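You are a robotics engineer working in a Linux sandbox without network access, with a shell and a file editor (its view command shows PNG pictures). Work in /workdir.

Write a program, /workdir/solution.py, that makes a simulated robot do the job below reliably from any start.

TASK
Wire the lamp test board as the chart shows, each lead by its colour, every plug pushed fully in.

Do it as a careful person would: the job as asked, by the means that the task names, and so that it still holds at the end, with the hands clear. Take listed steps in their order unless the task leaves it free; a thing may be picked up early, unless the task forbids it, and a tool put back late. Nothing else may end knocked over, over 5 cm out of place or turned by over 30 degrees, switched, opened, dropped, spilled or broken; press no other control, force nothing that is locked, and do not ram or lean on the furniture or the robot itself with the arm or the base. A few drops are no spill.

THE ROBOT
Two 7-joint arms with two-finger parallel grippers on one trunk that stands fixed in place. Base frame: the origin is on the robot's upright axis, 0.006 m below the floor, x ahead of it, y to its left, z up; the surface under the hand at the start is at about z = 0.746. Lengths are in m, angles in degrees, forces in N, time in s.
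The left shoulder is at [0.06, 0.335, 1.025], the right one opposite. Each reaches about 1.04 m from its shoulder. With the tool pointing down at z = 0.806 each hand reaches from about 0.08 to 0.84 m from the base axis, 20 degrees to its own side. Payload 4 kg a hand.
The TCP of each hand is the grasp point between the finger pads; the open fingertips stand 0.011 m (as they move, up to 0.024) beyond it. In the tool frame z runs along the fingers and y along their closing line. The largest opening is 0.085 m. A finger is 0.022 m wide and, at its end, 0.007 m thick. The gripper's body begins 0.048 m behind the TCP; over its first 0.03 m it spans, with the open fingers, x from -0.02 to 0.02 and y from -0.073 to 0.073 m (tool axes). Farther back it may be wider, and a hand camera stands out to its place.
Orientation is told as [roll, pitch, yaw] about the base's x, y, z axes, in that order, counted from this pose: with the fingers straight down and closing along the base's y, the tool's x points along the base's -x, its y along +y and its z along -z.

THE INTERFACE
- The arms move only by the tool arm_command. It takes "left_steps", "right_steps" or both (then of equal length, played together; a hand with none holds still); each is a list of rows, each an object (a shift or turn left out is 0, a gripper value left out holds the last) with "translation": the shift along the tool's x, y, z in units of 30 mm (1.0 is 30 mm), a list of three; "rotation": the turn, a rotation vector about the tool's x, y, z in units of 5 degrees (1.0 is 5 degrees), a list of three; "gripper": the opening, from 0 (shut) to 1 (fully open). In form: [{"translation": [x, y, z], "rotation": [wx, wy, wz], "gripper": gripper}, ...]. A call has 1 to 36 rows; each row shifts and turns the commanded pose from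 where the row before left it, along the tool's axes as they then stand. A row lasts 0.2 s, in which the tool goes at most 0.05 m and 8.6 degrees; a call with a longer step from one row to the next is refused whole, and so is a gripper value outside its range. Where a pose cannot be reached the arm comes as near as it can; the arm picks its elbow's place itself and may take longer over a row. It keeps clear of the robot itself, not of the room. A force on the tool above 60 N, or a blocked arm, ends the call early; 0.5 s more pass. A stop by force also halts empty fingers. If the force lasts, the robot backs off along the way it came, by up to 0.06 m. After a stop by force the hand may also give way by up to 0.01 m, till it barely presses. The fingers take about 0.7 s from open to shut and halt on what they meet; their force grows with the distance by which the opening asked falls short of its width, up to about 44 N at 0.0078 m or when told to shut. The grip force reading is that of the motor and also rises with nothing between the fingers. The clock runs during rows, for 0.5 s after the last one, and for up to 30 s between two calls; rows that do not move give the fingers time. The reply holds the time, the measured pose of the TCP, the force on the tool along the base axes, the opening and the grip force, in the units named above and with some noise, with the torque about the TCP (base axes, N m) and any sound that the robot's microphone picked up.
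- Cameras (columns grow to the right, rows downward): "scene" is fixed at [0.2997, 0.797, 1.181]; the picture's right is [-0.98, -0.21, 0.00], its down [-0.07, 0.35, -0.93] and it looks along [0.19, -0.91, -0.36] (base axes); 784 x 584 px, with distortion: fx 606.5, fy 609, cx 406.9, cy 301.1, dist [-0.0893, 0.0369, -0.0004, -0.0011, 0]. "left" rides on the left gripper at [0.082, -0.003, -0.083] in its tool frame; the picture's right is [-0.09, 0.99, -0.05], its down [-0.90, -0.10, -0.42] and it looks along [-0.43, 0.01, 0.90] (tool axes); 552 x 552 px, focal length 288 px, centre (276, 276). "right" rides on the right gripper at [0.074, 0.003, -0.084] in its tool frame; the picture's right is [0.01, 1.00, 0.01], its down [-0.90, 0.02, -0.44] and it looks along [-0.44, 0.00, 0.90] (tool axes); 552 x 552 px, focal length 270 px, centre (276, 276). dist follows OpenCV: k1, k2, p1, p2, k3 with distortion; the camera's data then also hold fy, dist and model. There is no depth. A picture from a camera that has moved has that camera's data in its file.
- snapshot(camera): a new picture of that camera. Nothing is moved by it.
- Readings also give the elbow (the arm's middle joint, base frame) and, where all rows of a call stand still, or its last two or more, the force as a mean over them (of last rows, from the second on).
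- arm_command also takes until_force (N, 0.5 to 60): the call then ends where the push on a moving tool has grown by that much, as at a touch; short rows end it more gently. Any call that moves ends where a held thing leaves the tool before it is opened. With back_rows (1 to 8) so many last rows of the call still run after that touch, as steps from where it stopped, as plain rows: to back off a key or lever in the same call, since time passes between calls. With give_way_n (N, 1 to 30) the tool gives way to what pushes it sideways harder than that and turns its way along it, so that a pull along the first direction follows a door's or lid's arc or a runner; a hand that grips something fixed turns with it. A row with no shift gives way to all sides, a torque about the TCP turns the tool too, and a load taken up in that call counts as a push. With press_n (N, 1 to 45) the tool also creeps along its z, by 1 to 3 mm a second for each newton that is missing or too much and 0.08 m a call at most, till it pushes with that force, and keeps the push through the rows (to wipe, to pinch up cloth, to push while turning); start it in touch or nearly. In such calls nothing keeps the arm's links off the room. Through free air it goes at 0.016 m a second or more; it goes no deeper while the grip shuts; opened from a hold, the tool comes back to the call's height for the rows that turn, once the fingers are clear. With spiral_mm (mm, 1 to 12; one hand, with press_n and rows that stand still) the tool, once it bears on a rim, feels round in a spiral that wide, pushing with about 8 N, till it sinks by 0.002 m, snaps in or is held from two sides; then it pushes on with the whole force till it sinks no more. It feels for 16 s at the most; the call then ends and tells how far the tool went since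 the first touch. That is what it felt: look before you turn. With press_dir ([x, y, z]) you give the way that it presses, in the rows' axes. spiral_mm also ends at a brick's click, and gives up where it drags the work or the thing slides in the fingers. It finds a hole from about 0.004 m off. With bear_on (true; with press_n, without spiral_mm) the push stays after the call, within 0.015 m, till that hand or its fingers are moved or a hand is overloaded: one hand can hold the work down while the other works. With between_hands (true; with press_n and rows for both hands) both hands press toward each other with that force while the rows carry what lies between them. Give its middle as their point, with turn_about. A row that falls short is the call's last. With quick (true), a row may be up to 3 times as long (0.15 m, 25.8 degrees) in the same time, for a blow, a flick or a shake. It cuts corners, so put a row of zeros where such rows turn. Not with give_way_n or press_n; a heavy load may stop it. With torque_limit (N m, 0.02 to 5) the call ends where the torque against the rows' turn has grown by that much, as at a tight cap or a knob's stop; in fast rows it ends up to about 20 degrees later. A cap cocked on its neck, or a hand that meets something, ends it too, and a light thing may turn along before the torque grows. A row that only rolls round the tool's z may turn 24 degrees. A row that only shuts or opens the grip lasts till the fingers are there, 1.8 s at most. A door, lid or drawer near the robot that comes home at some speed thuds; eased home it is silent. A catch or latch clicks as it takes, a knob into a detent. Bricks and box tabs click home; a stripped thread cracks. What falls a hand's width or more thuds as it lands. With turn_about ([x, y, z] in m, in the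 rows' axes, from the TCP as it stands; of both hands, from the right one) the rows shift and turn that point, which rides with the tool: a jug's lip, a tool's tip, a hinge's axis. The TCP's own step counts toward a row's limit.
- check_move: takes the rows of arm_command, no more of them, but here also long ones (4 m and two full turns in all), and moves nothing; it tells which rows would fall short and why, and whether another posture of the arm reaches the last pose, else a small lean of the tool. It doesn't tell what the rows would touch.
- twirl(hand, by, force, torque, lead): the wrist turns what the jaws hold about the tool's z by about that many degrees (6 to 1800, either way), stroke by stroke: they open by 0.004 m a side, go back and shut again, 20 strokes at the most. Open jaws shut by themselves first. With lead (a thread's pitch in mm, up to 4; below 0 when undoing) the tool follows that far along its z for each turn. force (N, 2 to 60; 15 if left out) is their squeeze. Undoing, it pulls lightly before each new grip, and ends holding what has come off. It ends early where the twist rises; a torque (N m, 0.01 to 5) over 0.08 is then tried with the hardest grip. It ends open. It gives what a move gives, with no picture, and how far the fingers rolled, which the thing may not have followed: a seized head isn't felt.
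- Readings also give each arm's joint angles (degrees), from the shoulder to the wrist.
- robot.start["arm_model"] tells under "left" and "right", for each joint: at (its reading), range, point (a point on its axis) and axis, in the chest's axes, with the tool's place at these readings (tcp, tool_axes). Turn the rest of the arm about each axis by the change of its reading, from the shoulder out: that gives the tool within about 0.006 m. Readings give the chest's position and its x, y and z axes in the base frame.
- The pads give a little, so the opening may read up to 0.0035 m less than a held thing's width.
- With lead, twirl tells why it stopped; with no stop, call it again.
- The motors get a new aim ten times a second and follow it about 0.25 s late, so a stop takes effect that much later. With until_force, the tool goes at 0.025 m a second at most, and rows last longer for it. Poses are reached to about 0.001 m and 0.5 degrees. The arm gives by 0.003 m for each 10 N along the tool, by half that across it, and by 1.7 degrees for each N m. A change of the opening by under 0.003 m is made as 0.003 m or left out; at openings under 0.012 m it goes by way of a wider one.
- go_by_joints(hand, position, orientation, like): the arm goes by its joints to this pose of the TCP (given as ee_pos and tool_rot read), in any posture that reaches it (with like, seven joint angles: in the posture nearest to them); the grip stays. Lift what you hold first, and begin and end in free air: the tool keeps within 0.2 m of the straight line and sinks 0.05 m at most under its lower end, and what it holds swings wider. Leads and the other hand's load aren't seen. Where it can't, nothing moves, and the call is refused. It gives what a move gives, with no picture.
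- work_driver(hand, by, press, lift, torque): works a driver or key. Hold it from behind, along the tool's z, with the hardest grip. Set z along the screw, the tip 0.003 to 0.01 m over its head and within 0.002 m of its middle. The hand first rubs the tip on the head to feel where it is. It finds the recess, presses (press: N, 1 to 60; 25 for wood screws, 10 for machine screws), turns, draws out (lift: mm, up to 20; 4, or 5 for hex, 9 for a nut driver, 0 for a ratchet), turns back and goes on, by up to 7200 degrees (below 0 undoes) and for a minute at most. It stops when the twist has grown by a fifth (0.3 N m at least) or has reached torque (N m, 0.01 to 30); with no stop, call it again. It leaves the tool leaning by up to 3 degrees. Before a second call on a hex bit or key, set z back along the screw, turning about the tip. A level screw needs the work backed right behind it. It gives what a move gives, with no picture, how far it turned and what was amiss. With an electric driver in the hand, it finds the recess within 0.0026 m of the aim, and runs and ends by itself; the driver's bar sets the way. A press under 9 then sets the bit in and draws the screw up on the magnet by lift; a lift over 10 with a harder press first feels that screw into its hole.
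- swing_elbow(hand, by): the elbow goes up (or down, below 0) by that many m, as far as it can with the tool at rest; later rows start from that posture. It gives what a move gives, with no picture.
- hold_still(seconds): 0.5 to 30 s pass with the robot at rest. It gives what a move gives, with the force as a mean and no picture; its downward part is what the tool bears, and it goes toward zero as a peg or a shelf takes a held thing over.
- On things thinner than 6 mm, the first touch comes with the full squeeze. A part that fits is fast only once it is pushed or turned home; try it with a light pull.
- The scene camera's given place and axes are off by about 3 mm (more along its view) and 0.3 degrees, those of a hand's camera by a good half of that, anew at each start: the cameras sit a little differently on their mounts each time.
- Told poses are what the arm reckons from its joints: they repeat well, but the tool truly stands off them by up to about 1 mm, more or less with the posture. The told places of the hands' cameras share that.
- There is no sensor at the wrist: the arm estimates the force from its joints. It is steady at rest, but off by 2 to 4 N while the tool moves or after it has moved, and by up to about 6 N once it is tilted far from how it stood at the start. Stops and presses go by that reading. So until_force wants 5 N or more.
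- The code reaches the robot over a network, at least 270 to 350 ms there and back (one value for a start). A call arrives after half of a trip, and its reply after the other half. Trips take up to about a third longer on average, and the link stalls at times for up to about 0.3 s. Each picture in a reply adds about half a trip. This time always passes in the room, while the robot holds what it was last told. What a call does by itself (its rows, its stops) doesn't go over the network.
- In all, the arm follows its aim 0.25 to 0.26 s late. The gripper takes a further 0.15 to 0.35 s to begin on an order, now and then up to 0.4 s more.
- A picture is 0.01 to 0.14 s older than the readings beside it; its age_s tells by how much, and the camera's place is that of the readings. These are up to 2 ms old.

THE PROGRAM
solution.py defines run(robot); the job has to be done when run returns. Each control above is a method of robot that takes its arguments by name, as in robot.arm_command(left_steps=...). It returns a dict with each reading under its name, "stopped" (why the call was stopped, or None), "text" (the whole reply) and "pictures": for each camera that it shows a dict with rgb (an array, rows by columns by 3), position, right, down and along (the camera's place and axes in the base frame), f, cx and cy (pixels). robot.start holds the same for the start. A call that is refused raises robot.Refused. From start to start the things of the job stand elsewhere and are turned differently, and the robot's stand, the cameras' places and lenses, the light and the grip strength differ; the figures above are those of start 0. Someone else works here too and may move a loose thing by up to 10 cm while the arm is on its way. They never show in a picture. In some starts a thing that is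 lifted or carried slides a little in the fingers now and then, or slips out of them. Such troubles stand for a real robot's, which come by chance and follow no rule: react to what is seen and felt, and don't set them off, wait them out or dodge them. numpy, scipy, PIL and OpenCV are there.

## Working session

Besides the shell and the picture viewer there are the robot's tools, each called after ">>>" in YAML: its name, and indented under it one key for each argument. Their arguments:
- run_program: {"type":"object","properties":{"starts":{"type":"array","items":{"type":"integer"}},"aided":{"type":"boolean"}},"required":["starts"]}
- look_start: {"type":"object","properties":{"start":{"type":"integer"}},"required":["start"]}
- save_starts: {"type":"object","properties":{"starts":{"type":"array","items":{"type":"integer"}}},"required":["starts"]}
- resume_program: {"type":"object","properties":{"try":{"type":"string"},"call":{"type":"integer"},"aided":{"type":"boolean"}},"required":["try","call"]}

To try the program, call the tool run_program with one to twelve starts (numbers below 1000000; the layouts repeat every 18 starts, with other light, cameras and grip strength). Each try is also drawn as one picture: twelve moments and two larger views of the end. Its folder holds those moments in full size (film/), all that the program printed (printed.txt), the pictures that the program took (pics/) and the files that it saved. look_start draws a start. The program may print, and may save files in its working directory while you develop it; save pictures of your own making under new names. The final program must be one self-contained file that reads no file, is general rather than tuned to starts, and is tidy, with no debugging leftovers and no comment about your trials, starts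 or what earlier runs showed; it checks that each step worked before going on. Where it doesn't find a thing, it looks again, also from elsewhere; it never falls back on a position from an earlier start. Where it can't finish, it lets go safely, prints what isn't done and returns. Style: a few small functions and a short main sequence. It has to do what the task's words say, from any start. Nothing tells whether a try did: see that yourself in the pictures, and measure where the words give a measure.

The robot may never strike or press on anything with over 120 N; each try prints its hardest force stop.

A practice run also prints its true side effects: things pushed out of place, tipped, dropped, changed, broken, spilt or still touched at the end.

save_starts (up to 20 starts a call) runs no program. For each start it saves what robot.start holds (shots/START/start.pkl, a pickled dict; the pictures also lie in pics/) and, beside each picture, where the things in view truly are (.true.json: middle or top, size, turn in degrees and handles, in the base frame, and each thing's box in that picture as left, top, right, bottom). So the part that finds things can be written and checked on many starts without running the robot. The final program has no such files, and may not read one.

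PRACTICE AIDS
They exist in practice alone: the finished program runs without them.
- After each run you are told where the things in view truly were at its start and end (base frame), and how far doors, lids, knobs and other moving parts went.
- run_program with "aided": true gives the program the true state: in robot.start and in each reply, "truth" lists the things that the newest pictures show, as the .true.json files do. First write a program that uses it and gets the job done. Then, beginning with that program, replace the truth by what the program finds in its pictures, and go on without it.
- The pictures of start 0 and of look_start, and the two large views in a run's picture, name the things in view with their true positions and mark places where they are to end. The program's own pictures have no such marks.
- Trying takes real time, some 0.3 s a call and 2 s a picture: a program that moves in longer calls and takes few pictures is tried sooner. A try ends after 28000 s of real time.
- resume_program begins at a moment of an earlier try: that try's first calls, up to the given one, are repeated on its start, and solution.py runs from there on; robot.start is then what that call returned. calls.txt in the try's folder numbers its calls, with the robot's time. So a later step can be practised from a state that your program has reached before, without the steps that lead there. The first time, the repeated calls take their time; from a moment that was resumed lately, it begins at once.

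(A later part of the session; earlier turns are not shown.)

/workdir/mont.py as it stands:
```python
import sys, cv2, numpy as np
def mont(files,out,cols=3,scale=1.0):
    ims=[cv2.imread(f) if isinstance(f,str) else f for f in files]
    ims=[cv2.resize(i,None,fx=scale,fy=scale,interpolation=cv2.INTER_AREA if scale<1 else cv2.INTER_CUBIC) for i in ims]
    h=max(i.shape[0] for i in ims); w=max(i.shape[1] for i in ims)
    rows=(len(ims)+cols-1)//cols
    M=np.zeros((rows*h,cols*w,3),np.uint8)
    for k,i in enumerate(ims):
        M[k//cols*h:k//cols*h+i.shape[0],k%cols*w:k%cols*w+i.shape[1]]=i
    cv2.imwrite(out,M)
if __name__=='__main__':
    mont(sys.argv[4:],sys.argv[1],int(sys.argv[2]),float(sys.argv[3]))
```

View /workdir/v/a.png

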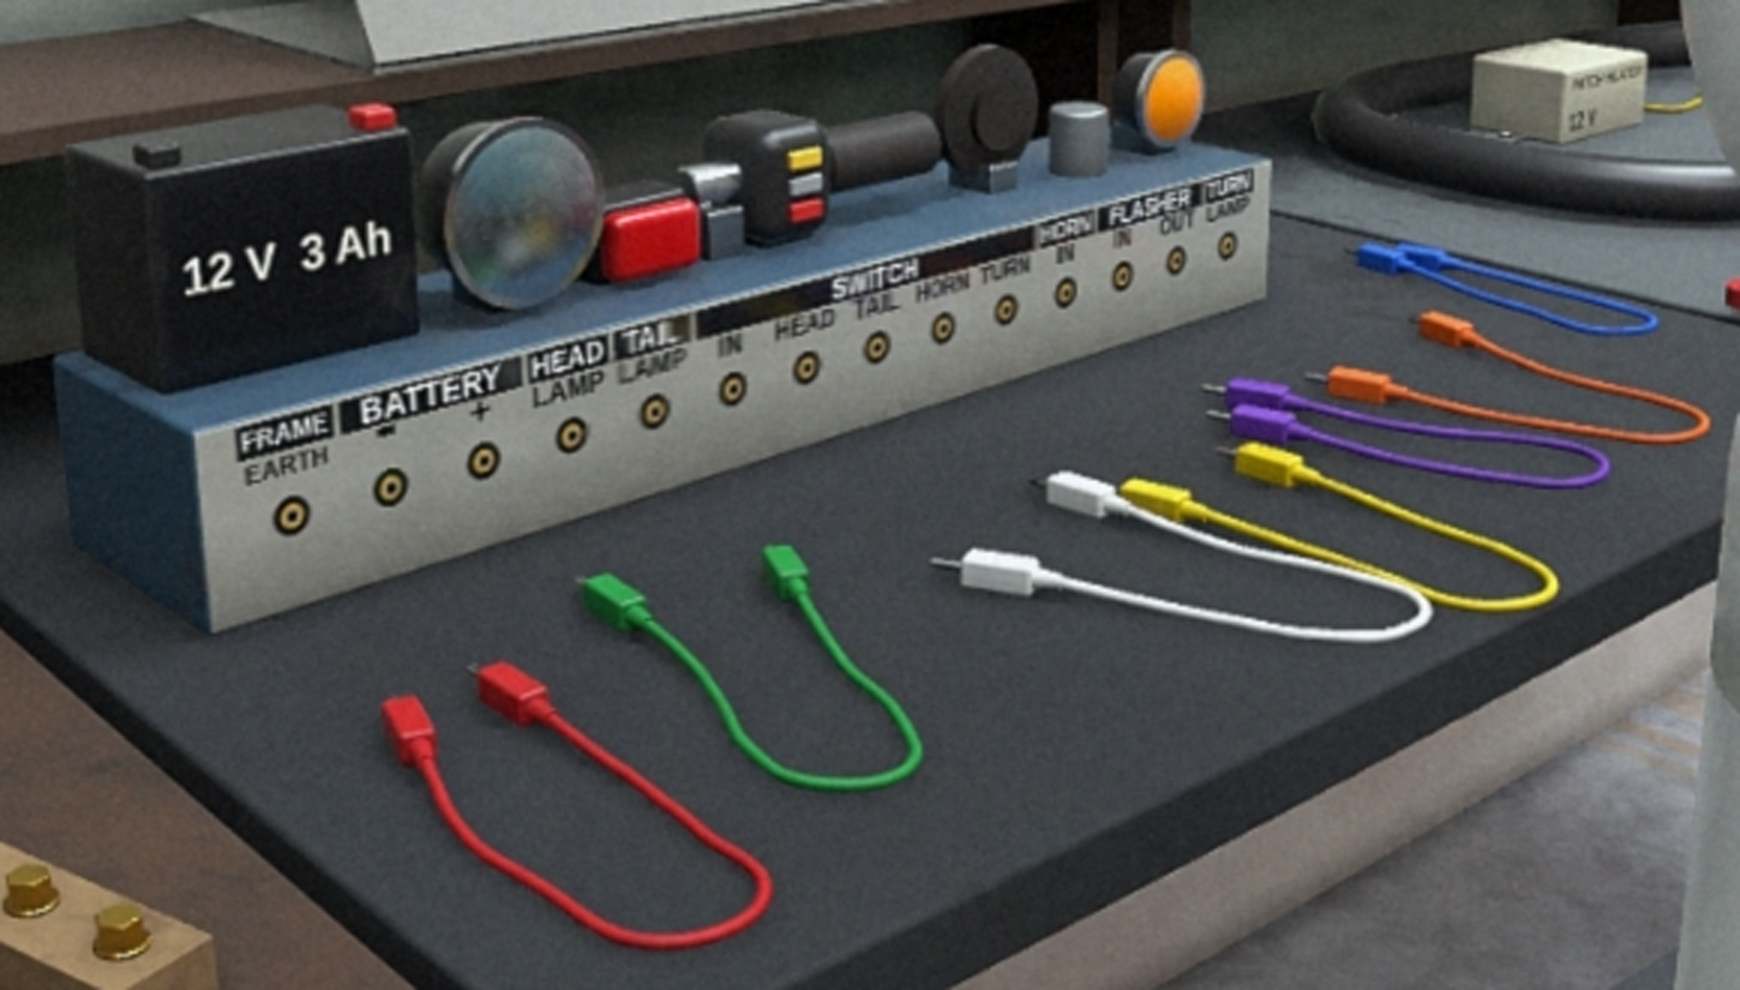

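View /workdir/v/b.png

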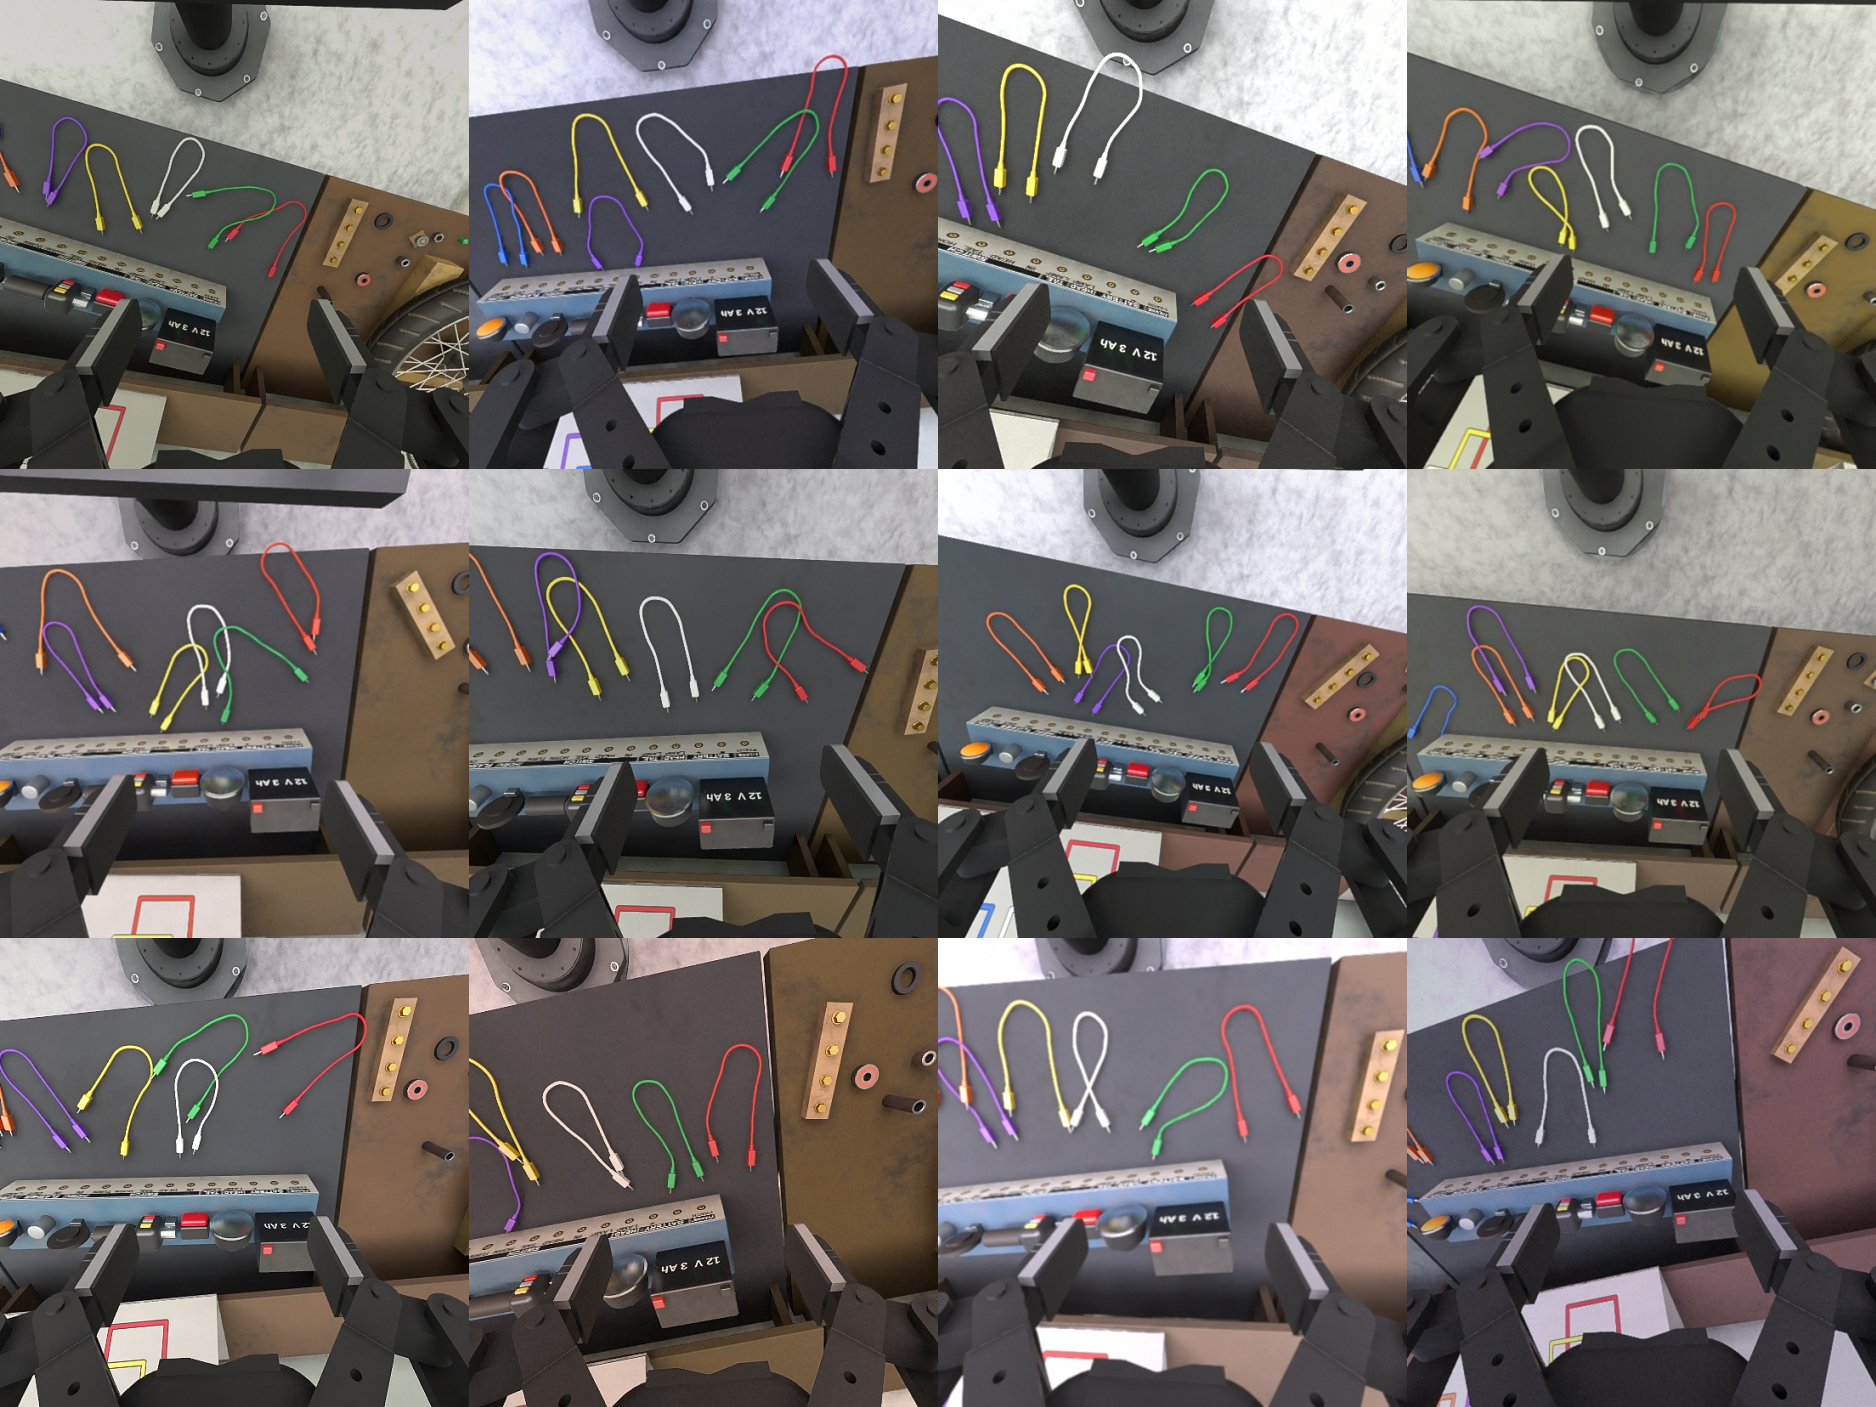

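```bash
cd /workdir; cat > solution.py <<'E'
import time
import numpy as np
from scipy.spatial.transform import Rotation as Rot
R0=np.diag([-1.,1,-1])
def rot(r,p,y): return Rot.from_euler('xyz',[r,p,y],degrees=True).as_matrix()@R0
class A:
    def __init__(s,robot): s.r=robot; s.last=robot.start
    def pose(s,h): return np.array(s.last[h+'_ee_pos']),rot(*s.last[h+'_tool_rot'])
    def move(s,h,p,R=None,g=None,step=0.04,**kw):
        p0,Ra=s.pose(h)
        R=Ra if R is None else R
        w=Rot.from_matrix(Ra.T@R).as_rotvec(); d=np.array(p)-p0
        n=int(max(1,np.ceil(np.linalg.norm(d)/step),np.ceil(np.degrees(np.linalg.norm(w))/7)))
        rows=[]
        for i in range(n):
            Ri=Ra@Rot.from_rotvec(w*i/n).as_matrix()
            row={'translation':(Ri.T@d/n/0.03).tolist(),'rotation':(np.degrees(w)/n/5).tolist()}
            if g is not None: row['gripper']=g/0.085
            rows.append(row)
        t=time.time()
        s.last=s.r.arm_command(**{h+'_steps':rows},**kw)
        l=s.last
        print('move',h,np.round(p,4),'->',l[h+'_ee_pos'],l[h+'_tool_rot'],l[h+'_ft_force'],l[h+'_gripper_width'],l['stopped'],list(l['pictures']),l['time_s'],round(time.time()-t,1))
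        return l
    def snap(s,c):
        t=time.time()
        r=s.r.snapshot(camera=c); print('snap',c,list(r.keys()),round(time.time()-t,1)); return r
def run(robot):
    a=A(robot)
    print(dir(robot))
    print(a.move('left',[0.50,0.12,0.95],rot(0,0,0))['text'])
    print(a.snap('left')['text'])
    a.move('left',[0.50,0.12,0.85],rot(0,-15,0)); a.snap('left')
    a.move('left',[0.52,0.12,0.80],rot(0,-15,0)); a.snap('left'); a.snap('scene')
    a.move('left',[0.52,0.0,0.80],rot(0,-15,0)); a.snap('left')
    a.move('left',[0.45,0.0,0.85],rot(0,-35,0)); a.snap('left')
    a.move('left',[0.55,0.05,1.05],rot(0,-50,0)); a.snap('left')
    a.move('left',[0.48,0.27,0.85],rot(0,20,0)); a.snap('left')
    a.move('left',[0.48,0.289,0.80],rot(0,0,-30),g=0.03); a.snap('left'); a.snap('scene')
E
```

```text
(no output)
```

>>> run_program:
  starts: [0]
  aided: true

```text
start 0: the program ran to its end; ended at 23 s after 18 calls; force stops 0; side effects: none; picture: runs/002_start0/film.png
truly, at the start (base frame, m): red lead middle [0.385, 0.305, 0.749]; red plug middle [0.482, 0.289, 0.752], turned -120.0 degrees; red plug middle [0.465, 0.247, 0.752], turned -101.0 degrees; green lead middle [0.406, 0.224, 0.752]; green plug middle [0.493, 0.165, 0.752], turned -137.0 degrees; green plug middle [0.438, 0.133, 0.752], turned -137.0 degrees; white lead middle [0.426, 0.131, 0.749]; white plug middle [0.514, 0.086, 0.752], turned -130.0 degrees; white plug middle [0.484, 0.051, 0.752], turned -130.0 degrees; yellow lead middle [0.375, -0.034, 0.75]; yellow plug middle [0.473, -0.006, 0.752], turned -84.0 degrees; yellow plug middle [0.468, -0.047, 0.752], turned -83.0 degrees; purple lead middle [0.365, -0.086, 0.75]; purple plug middle [0.462, -0.1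, 0.752], turned -113.0 degrees; purple plug middle [0.447, -0.144, 0.752], turned -112.0 degrees; orange lead middle [0.357, -0.199, 0.749]
truly, at the end (base frame, m): red lead middle [0.385, 0.305, 0.749]; red plug middle [0.482, 0.289, 0.752], turned -120.0 degrees; red plug middle [0.465, 0.247, 0.752], turned -101.0 degrees; green lead middle [0.406, 0.224, 0.752]; green plug middle [0.493, 0.165, 0.752], turned -137.0 degrees; green plug middle [0.438, 0.133, 0.752], turned -137.0 degrees; white lead middle [0.426, 0.131, 0.749]; white plug middle [0.514, 0.086, 0.752], turned -130.0 degrees; white plug middle [0.484, 0.051, 0.752], turned -130.0 degrees; yellow lead middle [0.375, -0.034, 0.75]; yellow plug middle [0.473, -0.006, 0.752], turned -84.0 degrees; yellow plug middle [0.468, -0.047, 0.752], turned -83.0 degrees; purple lead middle [0.365, -0.086, 0.75]; purple plug middle [0.462, -0.1, 0.752], turned -113.0 degrees; purple plug middle [0.447, -0.144, 0.752], turned -112.0 degrees; orange lead middle [0.357, -0.199, 0.749]
__', '__reduce__', '__reduce_ex__', '__repr__', '__setattr__', '__sizeof__', '__static_attributes__', '__str__', '__subclasshook__', '__weakref__', '_answer', '_n', 'start']
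move left [0.5  0.12 0.95] -> [0.5002, 0.1201, 0.9493] [0.0, 0.1, 0.0] [-1.2, -2.1, 1.2] 0.0851 None [] 1.7 1.1
time_s: 1.7
left_ee_pos: [0.5002, 0.1201, 0.9493]
left_tool_rot: [0.0, 0.1, 0.0]
left_ft_force: [-1.2, -2.1, 1.2]
left_moment: [0.3, -0.22, 0.17]
left_gripper_width: 0.0851
left_grip_force: 0.1
left_joint angles: [6.5, 32.5, -30.5, 85.5, 17.3, 66.8, 140.1]
left_elbow: [0.283, 0.3112, 1.3812]
right_ee_pos: [0.3891, -0.2445, 1.1445]
right_tool_rot: [0.0, 0.0, -0.1]
right_ft_force: [0.0, 0.0, 0.1]
right_moment: [0.16, -0.01, -0.05]
right_gripper_width: 0.0851
right_grip_force: 0.0
right_joint angles: [-47.5, 21.8, -89.8, 83.2, 21.9, 96.2, 140.2]
right_elbow: [0.1531, -0.4491, 1.4181]
left joints allow a turn about the tool's z of: [70.0, -360.0]
chest position: [0.0001, 0.0001, 1.0248]
chest axes: [[1.0, 0.0, 0.0], [0.0, 1.0, 0.0], [0.0, 0.0, 1.0]]
snap left ['stopped', 'text', 'taken', 'truth', 'pictures'] 0.9
taken
move left [0.5  0.12 0.85] -> [0.4996, 0.1211, 0.8497] [0.1, -15.2, 0.1] [-0.1, -2.6, 0.3] 0.0851 None [] 4.4 1.6
snap left ['stopped', 'text', 'taken', 'truth', 'pictures'] 0.9
move left [0.52 0.12 0.8 ] -> [0.5202, 0.1193, 0.8007] [0.1, -15.0, -0.3] [1.5, -2.8, -0.4] 0.0851 None [] 6.2 1.0
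snap left ['stopped', 'text', 'taken', 'truth', 'pictures'] 1.2
snap scene ['stopped', 'text', 'taken', 'truth', 'pictures'] 1.3
move left [0.52 0.   0.8 ] -> [0.5209, 0.0004, 0.8011] [-0.1, -15.0, 0.2] [-2.7, -2.8, 1.1] 0.0851 None [] 9.6 1.6
snap left ['stopped', 'text', 'taken', 'truth', 'pictures'] 0.8
move left [0.45 0.   0.85] -> [0.4501, -0.0005, 0.8494] [-0.3, -35.0, 0.1] [0.2, -2.3, 0.0] 0.0851 None [] 12.6 1.8
snap left ['stopped', 'text', 'taken', 'truth', 'pictures'] 1.3
move left [0.55 0.05 1.05] -> [0.5503, 0.0496, 1.0514] [0.3, -49.9, -0.1] [0.6, -1.7, 0.1] 0.0851 None [] 15.3 1.5
snap left ['stopped', 'text', 'taken', 'truth', 'pictures'] 0.7
move left [0.48 0.27 0.85] -> [0.4796, 0.2689, 0.8489] [-0.3, 20.0, -0.3] [-1.1, -2.3, -0.4] 0.0851 None [] 18.7 2.0
snap left ['stopped', 'text', 'taken', 'truth', 'pictures'] 1.3
move left [0.48  0.289 0.8  ] -> [0.4806, 0.2903, 0.7994] [0.0, 0.1, -30.0] [-1.3, -2.5, 0.9] 0.0301 None [] 21.3 1.4
snap left ['stopped', 'text', 'taken', 'truth', 'pictures'] 0.7
snap scene ['stopped', 'text', 'taken', 'truth', 'pictures'] 1.3
```

```bash
cd /workdir; ls runs/002_start0 runs/002_start0/pics; cat runs/002_start0/calls.txt | cut -c1-200 | head -5; python3 mont.py v/a.png 3 1 runs/002_start0/pics/*left.png
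```

```text
runs/002_start0:
calls.txt
film
film.png
pics
printed.txt
solution.py

runs/002_start0/pics:
000_left.json
000_left.png
000_right.json
000_right.png
000_scene.json
000_scene.png
002_left.json
002_left.png
004_left.json
004_left.png
007_left.json
007_left.png
008_scene.json
008_scene.png
010_left.json
010_left.png
013_left.json
013_left.png
015_left.json
015_left.png
018_left.json
018_left.png
020_left.json
020_left.png
021_scene.json
021_scene.png
1 1.7 s arm_command
2 2.0 s snapshot
3 4.4 s arm_command
4 4.8 s snapshot
5 6.2 s arm_command
```

View /workdir/v/a.png

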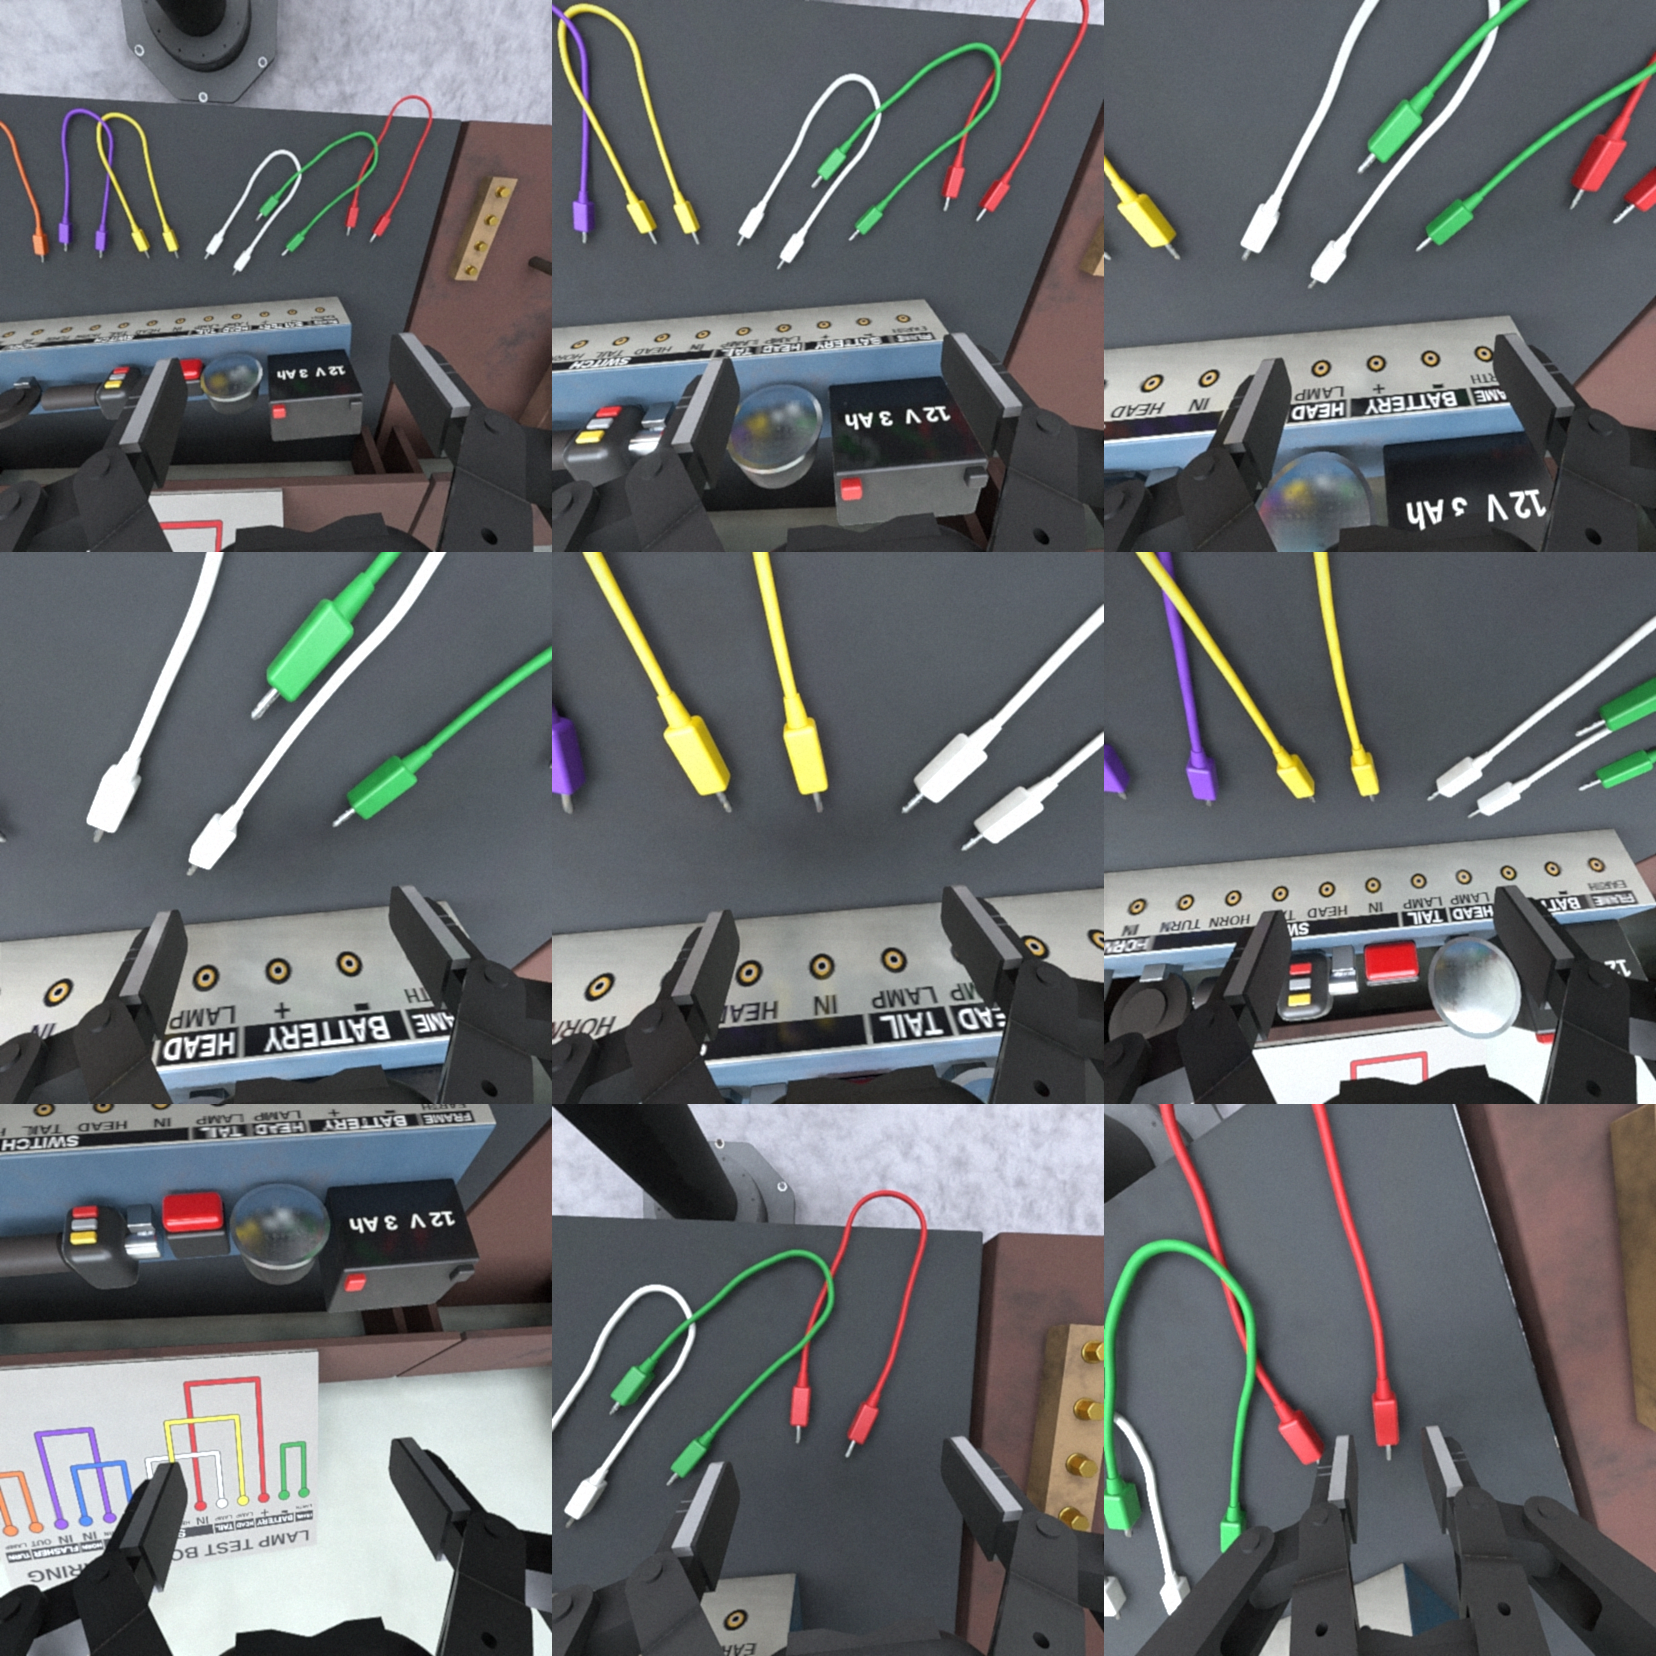

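```bash
cd /workdir; cat > u.py <<'E'
import json, cv2, numpy as np, glob
from mont import mont
def load(f):
    f=f.replace('.png','').replace('.json','')
    p=json.load(open(f+'.json'))
    for k in ('position','right','down','along','dist'):
        if k in p: p[k]=np.array(p[k],float)
    p['rgb']=cv2.imread(f+'.png')[:,:,::-1].copy(); p['file']=f
    return p
def axes(p): return np.array([p['right'],p['down'],p['along']])
def proj(p,X):
    c=(np.asarray(X)-p['position'])@axes(p).T
    return c[...,:2]/c[...,2:]*p['f']+[p['cx'],p['cy']]
def ray(p,uv):
    uv=np.asarray(uv,float)
    d=np.concatenate([(uv-[p['cx'],p['cy']])/p['f'],np.ones(uv.shape[:-1]+(1,))],-1)@axes(p)
    return d/np.linalg.norm(d,axis=-1,keepdims=True)
def tri(obs):
    A=np.zeros((3,3));b=np.zeros(3)
    for p,uv in obs:
        d=ray(p,uv);M=np.eye(3)-np.outer(d,d);A+=M;b+=M@p['position']
    return np.linalg.solve(A,b)
def plane(p,o,a,b,na,nb,res):
    A,B=np.meshgrid(np.arange(na)*res,np.arange(nb)*res)
    X=np.asarray(o)+A[...,None]*np.asarray(a)+B[...,None]*np.asarray(b)
    uv=proj(p,X).astype(np.float32)-0.5
    return cv2.remap(p['rgb'],uv[...,0],uv[...,1],cv2.INTER_CUBIC)
def save(f,rgb): cv2.imwrite(f,np.ascontiguousarray(rgb[:,:,::-1]))
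E
python3 - <<'E'
from u import *
d='runs/002_start0/pics/'
P={k:load(d+k+'_left') for k in '002 004 007 010 013 015 018 020'.split()}
s0=tri([(P['002'],(903-552,318)),(P['013'],(1596-1104,864-552)),(P['004'],(1484-1104,353))])
s1=tri([(P['007'],(348,963-552)),(P['013'],(1553-1104,868-552)),(P['002'],(864-552,321))])
s7=tri([(P['010'],(599-552,986-552)),(P['013'],(1280-1104,893-552)),(P['002'],(621-552,341))])
s6=tri([(P['010'],(748-552,972-552)),(P['013'],(1327-1104,889-552)),(P['002'],(662-552,338))])
print(s0,s1,s6,s7,np.linalg.norm(s6-s0)/6)
a=(s6-s0);a[2]=0;a/=np.linalg.norm(a);print(a)
im=plane(P['013'],s0-a*0.05+[0,0,0.1],a,[0,0,-1],1600,600,0.00025)
im2=plane(P['007'],s0-a*0.05+[0,0,0.05],a,[0,0,-1],1600,400,0.00025)
# plug
c=np.array([0.482,0.289,0.752]);t=np.radians(-30);e=np.array([np.cos(t),np.sin(t),0]);n=np.array([-e[1],e[0],0])
im3=np.hstack([plane(P[k],c-e*0.04-n*0.015,e,n,800,300,0.0001) for k in ('020','018')])
c=np.array([0.438,0.133,0.752]);t=np.radians(-47);e=np.array([np.cos(t),np.sin(t),0]);n=np.array([-e[1],e[0],0])
im4=np.hstack([plane(P[k],c-e*0.04-n*0.015,e,n,800,300,0.0001) for k in ('007','004')])
save('v/a.png',np.vstack([im,im2,im3,im4]))
print(P['007']['position'],P['004']['position'])
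E
```

```text
[0.59163475 0.1928209  0.78519683] [0.58997882 0.15176628 0.78550999] [ 0.58472112 -0.05478201  0.78516216] [ 0.56840299 -0.09927618  0.79290183] 0.041283235262491745
[-0.02791137 -0.9996104   0.        ]
[0.4204 0.1174 0.8593] [0.3993 0.1179 0.9086]
```

View /workdir/v/a.png

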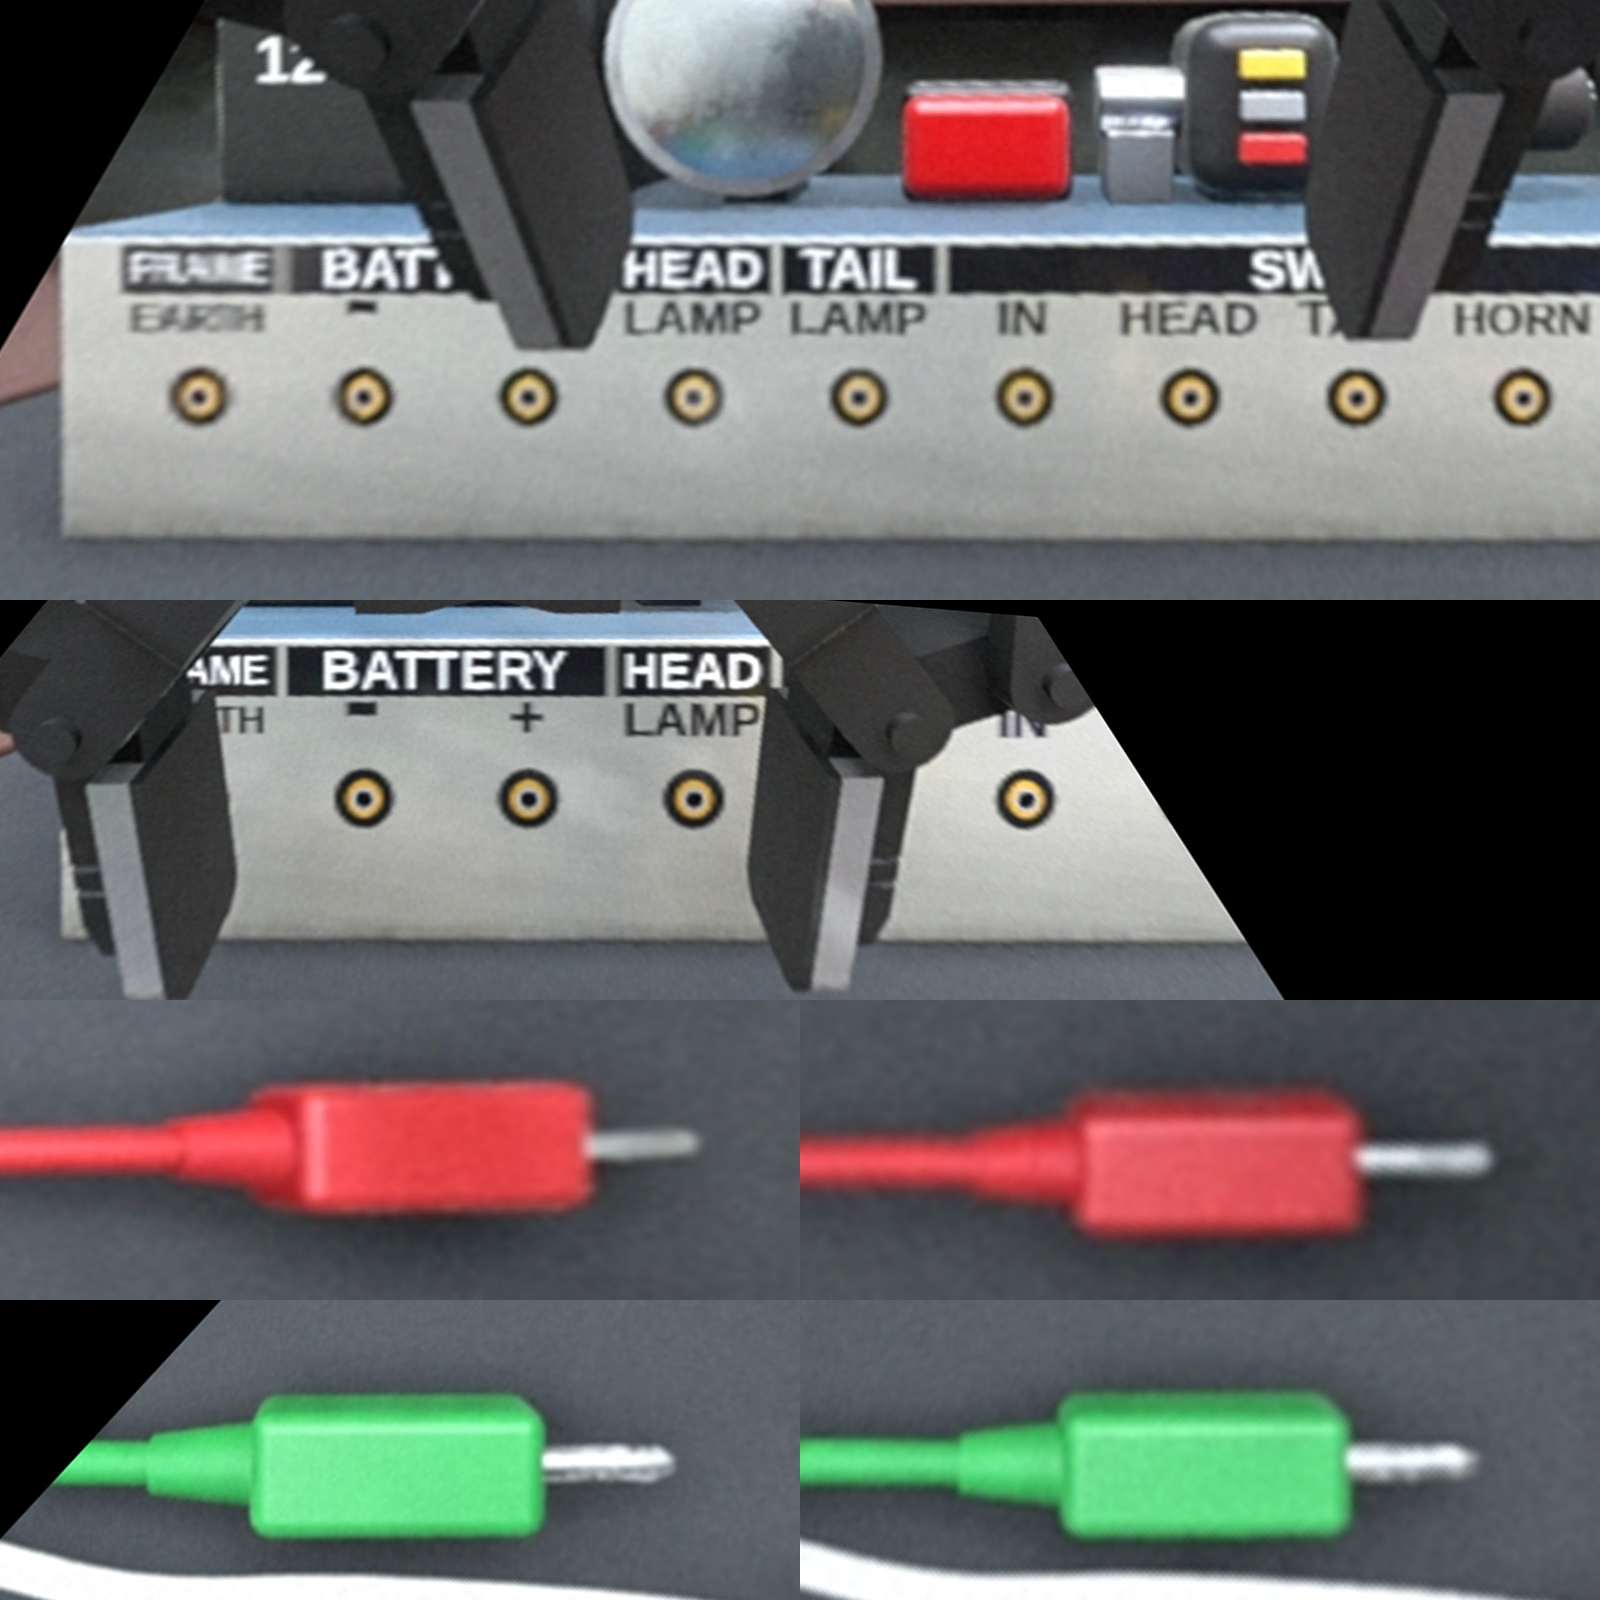

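```bash
cd /workdir; python3 - <<'E'
s=open('solution.py').read()
s=s[:s.index('def run(robot)')]
open('probe_base.py','w').write(s)
s+='''
def run(robot):
    a=A(robot)
    def raw(rows,**kw):
        a.last=l=robot.arm_command(left_steps=rows,**kw)
        print('raw',rows[0],len(rows),kw,'->',l['left_ee_pos'],l['left_tool_rot'],l['left_ft_force'],l['left_gripper_width'],l['left_grip_force'],l['stopped'],l['time_s'],[x for x in l['text'].split('\\n') if not x.startswith(('left','right','chest','time'))])
        return l
    a.move('left',[0.52,0.22,0.80],rot(0,-12,0),g=0.024)
    for i in range(2): raw([{}])
    for i in range(5): raw([{'translation':[0,0.01,0]}])
    for i in range(5): raw([{'translation':[0,-0.01,0]}])
    a.move('left',[0.52,0.22,0.755],step=0.003,until_force=6)
    raw([{}]*3); raw([{}]*3)
    a.snap('left')
    for i in range(4): raw([{'translation':[0,0,-0.02]},{},{}])
    a.move('left',[0.52,0.22,0.81])
    t=np.radians(-30);e=np.array([np.cos(t),np.sin(t),0]);c=np.array([0.482,0.289,0.752])-0.004*e
    R=rot(0,-12,-30)
    tip=c.copy();tip[2]=0.746+0.0035
    p=tip-R[:,2]*0.024
    a.move('left',p+[0,0,0.03],R);a.snap('left')
    a.move('left',p,R,step=0.01);a.snap('left')
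    raw([{'gripper':0}]);a.snap('left')
    a.move('left',p+[0,0,0.04],R,step=0.01);a.snap('left');a.snap('scene')
    s0=np.array([0.5916,0.1928,0.7852]);d=np.array([-0.0279,-0.9996,0]);n=np.array([0.9996,-0.0279,0])
    s=s0+2*0.0413*d
    R=rot(0,-12,-1.6)
    p=s-n*0.045-R[:,2]*0.024;p[2]=0.746+0.0355-0.0025+0.024*np.cos(np.radians(12))
    a.move('left',p,R,step=0.02);a.snap('left');a.snap('scene')
    a.move('right',[0.53,-0.04,0.86],rot(0,-35,90));a.snap('right');a.snap('scene')
'''
open('solution.py','w').write(s)
E
```

```text
(no output)
```

>>> run_program:
  starts: [0]
  aided: true

```text
start 0: the program ran to its end; ended at 48 s after 37 calls; force stops 0; side effects: lb red lead a is still touched; picture: runs/003_start0/film.png
truly, at the start (base frame, m): red lead middle [0.385, 0.305, 0.749]; red plug middle [0.482, 0.289, 0.752], turned -120.0 degrees; red plug middle [0.465, 0.247, 0.752], turned -101.0 degrees; green lead middle [0.406, 0.224, 0.752]; green plug middle [0.493, 0.165, 0.752], turned -137.0 degrees; green plug middle [0.438, 0.133, 0.752], turned -137.0 degrees; white lead middle [0.426, 0.131, 0.749]; white plug middle [0.514, 0.086, 0.752], turned -130.0 degrees; white plug middle [0.484, 0.051, 0.752], turned -130.0 degrees; yellow lead middle [0.375, -0.034, 0.75]; yellow plug middle [0.473, -0.006, 0.752], turned -84.0 degrees; yellow plug middle [0.468, -0.047, 0.752], turned -83.0 degrees; purple lead middle [0.365, -0.086, 0.75]; purple plug middle [0.462, -0.1, 0.752], turned -113.0 degrees; purple plug middle [0.447, -0.144, 0.752], turned -112.0 degrees; orange lead middle [0.357, -0.199, 0.749]
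truly, at the end (base frame, m): red lead middle [0.458, 0.152, 0.759]; red plug middle [0.548, 0.111, 0.781], turned -92.0 degrees; red plug middle [0.536, 0.179, 0.752], turned -54.0 degrees; green lead middle [0.445, 0.135, 0.753]; green plug middle [0.546, 0.09, 0.752], turned -123.0 degrees; green plug middle [0.485, 0.051, 0.752], turned -129.0 degrees; white lead middle [0.433, 0.107, 0.749]; white plug middle [0.526, 0.082, 0.752], turned -123.0 degrees; white plug middle [0.5, 0.026, 0.752], turned -129.0 degrees; yellow lead middle [0.375, -0.034, 0.75]; yellow plug middle [0.473, -0.006, 0.752], turned -84.0 degrees; yellow plug middle [0.468, -0.047, 0.752], turned -83.0 degrees; purple lead middle [0.365, -0.086, 0.75]; purple plug middle [0.462, -0.1, 0.752], turned -113.0 degrees; purple plug middle [0.447, -0.144, 0.752], turned -112.0 degrees; orange lead middle [0.357, -0.199, 0.749]
 0.2] 0.0248 0.0 None 15.3 []
move left [0.52  0.22  0.755] -> [0.5196, 0.2203, 0.7714] [0.0, -12.0, 0.1] [-1.4, -2.2, 0.9] 0.0248 stopped in row 12 (left hand): the force on the tool changed by as much as was asked; the commanded pose now lies on the row's line, as far along as the tool got [] 18.6 1.9
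raw {} 3 {} -> [0.5197, 0.2204, 0.7714] [0.0, -12.0, 0.1] [-1.3, -2.2, 0.6] 0.0248 0.0 None 20.1 []
raw {} 3 {} -> [0.5197, 0.2203, 0.7714] [0.0, -12.0, 0.1] [-1.3, -2.2, 0.6] 0.0248 0.0 None 21.5 []
snap left ['stopped', 'text', 'taken', 'truth', 'pictures'] 0.8
raw {'translation': [0, 0, -0.02]} 3 {} -> [0.5197, 0.2203, 0.7714] [0.0, -12.0, 0.1] [-1.3, -2.1, 0.6] 0.0248 0.1 None 23.5 []
raw {'translation': [0, 0, -0.02]} 3 {} -> [0.5197, 0.2205, 0.7726] [0.0, -12.0, 0.1] [-1.0, -3.1, -0.3] 0.0248 0.1 None 25.0 []
raw {'translation': [0, 0, -0.02]} 3 {} -> [0.5197, 0.2204, 0.7736] [0.0, -12.0, 0.1] [-0.1, -1.9, 1.1] 0.0248 0.0 None 26.5 []
raw {'translation': [0, 0, -0.02]} 3 {} -> [0.5197, 0.2204, 0.7735] [0.0, -12.0, 0.1] [-0.1, -1.9, 1.1] 0.0248 0.1 None 27.9 []
move left [0.52 0.22 0.81] -> [0.52, 0.2209, 0.8108] [0.0, -12.1, 0.1] [1.1, -2.3, 0.5] 0.0248 None [] 29.0 0.6
move left [0.4742 0.2935 0.803 ] -> [0.4736, 0.2925, 0.8024] [-0.2, -12.1, -30.0] [0.6, -2.9, 1.0] 0.0248 None [] 30.9 1.1
snap left ['stopped', 'text', 'taken', 'truth', 'pictures'] 1.1
move left [0.4742 0.2935 0.773 ] -> [0.4744, 0.2935, 0.7732] [0.2, -11.7, -30.1] [0.5, -1.9, -0.1] 0.0248 None [] 32.9 1.0
snap left ['stopped', 'text', 'taken', 'truth', 'pictures'] 0.7
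raw {'gripper': 0} 1 {} -> [0.4743, 0.2936, 0.7731] [0.3, -11.8, -30.1] [0.6, -1.8, -0.4] 0.012 43.7 None 35.1 []
snap left ['stopped', 'text', 'taken', 'truth', 'pictures'] 0.8
move left [0.4742 0.2935 0.813 ] -> [0.4746, 0.293, 0.8135] [-0.1, -12.1, -30.0] [0.4, -2.4, 0.9] 0.0115 None [] 37.3 2.7
snap left ['stopped', 'text', 'taken', 'truth', 'pictures'] 1.2
snap scene ['stopped', 'text', 'taken', 'truth', 'pictures'] 1.7
move left [0.5393 0.1116 0.8025] -> [0.5391, 0.1122, 0.8014] [0.0, -11.8, -1.7] [-0.9, -2.0, -0.3] 0.0115 None [] 41.2 6.5
snap left ['stopped', 'text', 'taken', 'truth', 'pictures'] 1.5
snap scene ['stopped', 'text', 'taken', 'truth', 'pictures'] 2.5
move right [ 0.53 -0.04  0.86] -> [0.5105, -0.0684, 0.8998] [3.8, -30.8, 76.0] [-2.9, -0.1, 1.3] 0.0851 None [] 46.6 6.5
snap right ['stopped', 'text', 'taken', 'truth', 'pictures'] 1.0
snap scene ['stopped', 'text', 'taken', 'truth', 'pictures'] 1.3
```

>>> save_starts:
  starts: [18,19,20,21,22,23,24,25,26,27,28,29,30,31,32,33,34,35,36,54]

```text
shots/18: start.pkl, pics/000_scene.true.json, pics/000_right.true.json, pics/000_left.true.json
shots/19: start.pkl, pics/000_scene.true.json, pics/000_right.true.json, pics/000_left.true.json
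shots/20: start.pkl, pics/000_scene.true.json, pics/000_right.true.json, pics/000_left.true.json
shots/21: start.pkl, pics/000_scene.true.json, pics/000_right.true.json, pics/000_left.true.json
shots/22: start.pkl, pics/000_scene.true.json, pics/000_right.true.json, pics/000_left.true.json
shots/23: start.pkl, pics/000_scene.true.json, pics/000_right.true.json, pics/000_left.true.json
shots/24: start.pkl, pics/000_scene.true.json, pics/000_right.true.json, pics/000_left.true.json
shots/25: start.pkl, pics/000_scene.true.json, pics/000_right.true.json, pics/000_left.true.json
shots/26: start.pkl, pics/000_scene.true.json, pics/000_right.true.json, pics/000_left.true.json
shots/27: start.pkl, pics/000_scene.true.json, pics/000_right.true.json, pics/000_left.true.json
shots/28: start.pkl, pics/000_scene.true.json, pics/000_right.true.json, pics/000_left.true.json
shots/29: start.pkl, pics/000_scene.true.json, pics/000_right.true.json, pics/000_left.true.json
shots/30: start.pkl, pics/000_scene.true.json, pics/000_right.true.json, pics/000_left.true.json
shots/31: start.pkl, pics/000_scene.true.json, pics/000_right.true.json, pics/000_left.true.json
shots/32: start.pkl, pics/000_scene.true.json, pics/000_right.true.json, pics/000_left.true.json
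shots/33: start.pkl, pics/000_scene.true.json, pics/000_right.true.json, pics/000_left.true.json
shots/34: start.pkl, pics/000_scene.true.json, pics/000_right.true.json, pics/000_left.true.json
shots/35: start.pkl, pics/000_scene.true.json, pics/000_right.true.json, pics/000_left.true.json
shots/36: start.pkl, pics/000_scene.true.json, pics/000_right.true.json, pics/000_left.true.json
shots/54: start.pkl, pics/000_scene.true.json, pics/000_right.true.json, pics/000_left.true.json
```

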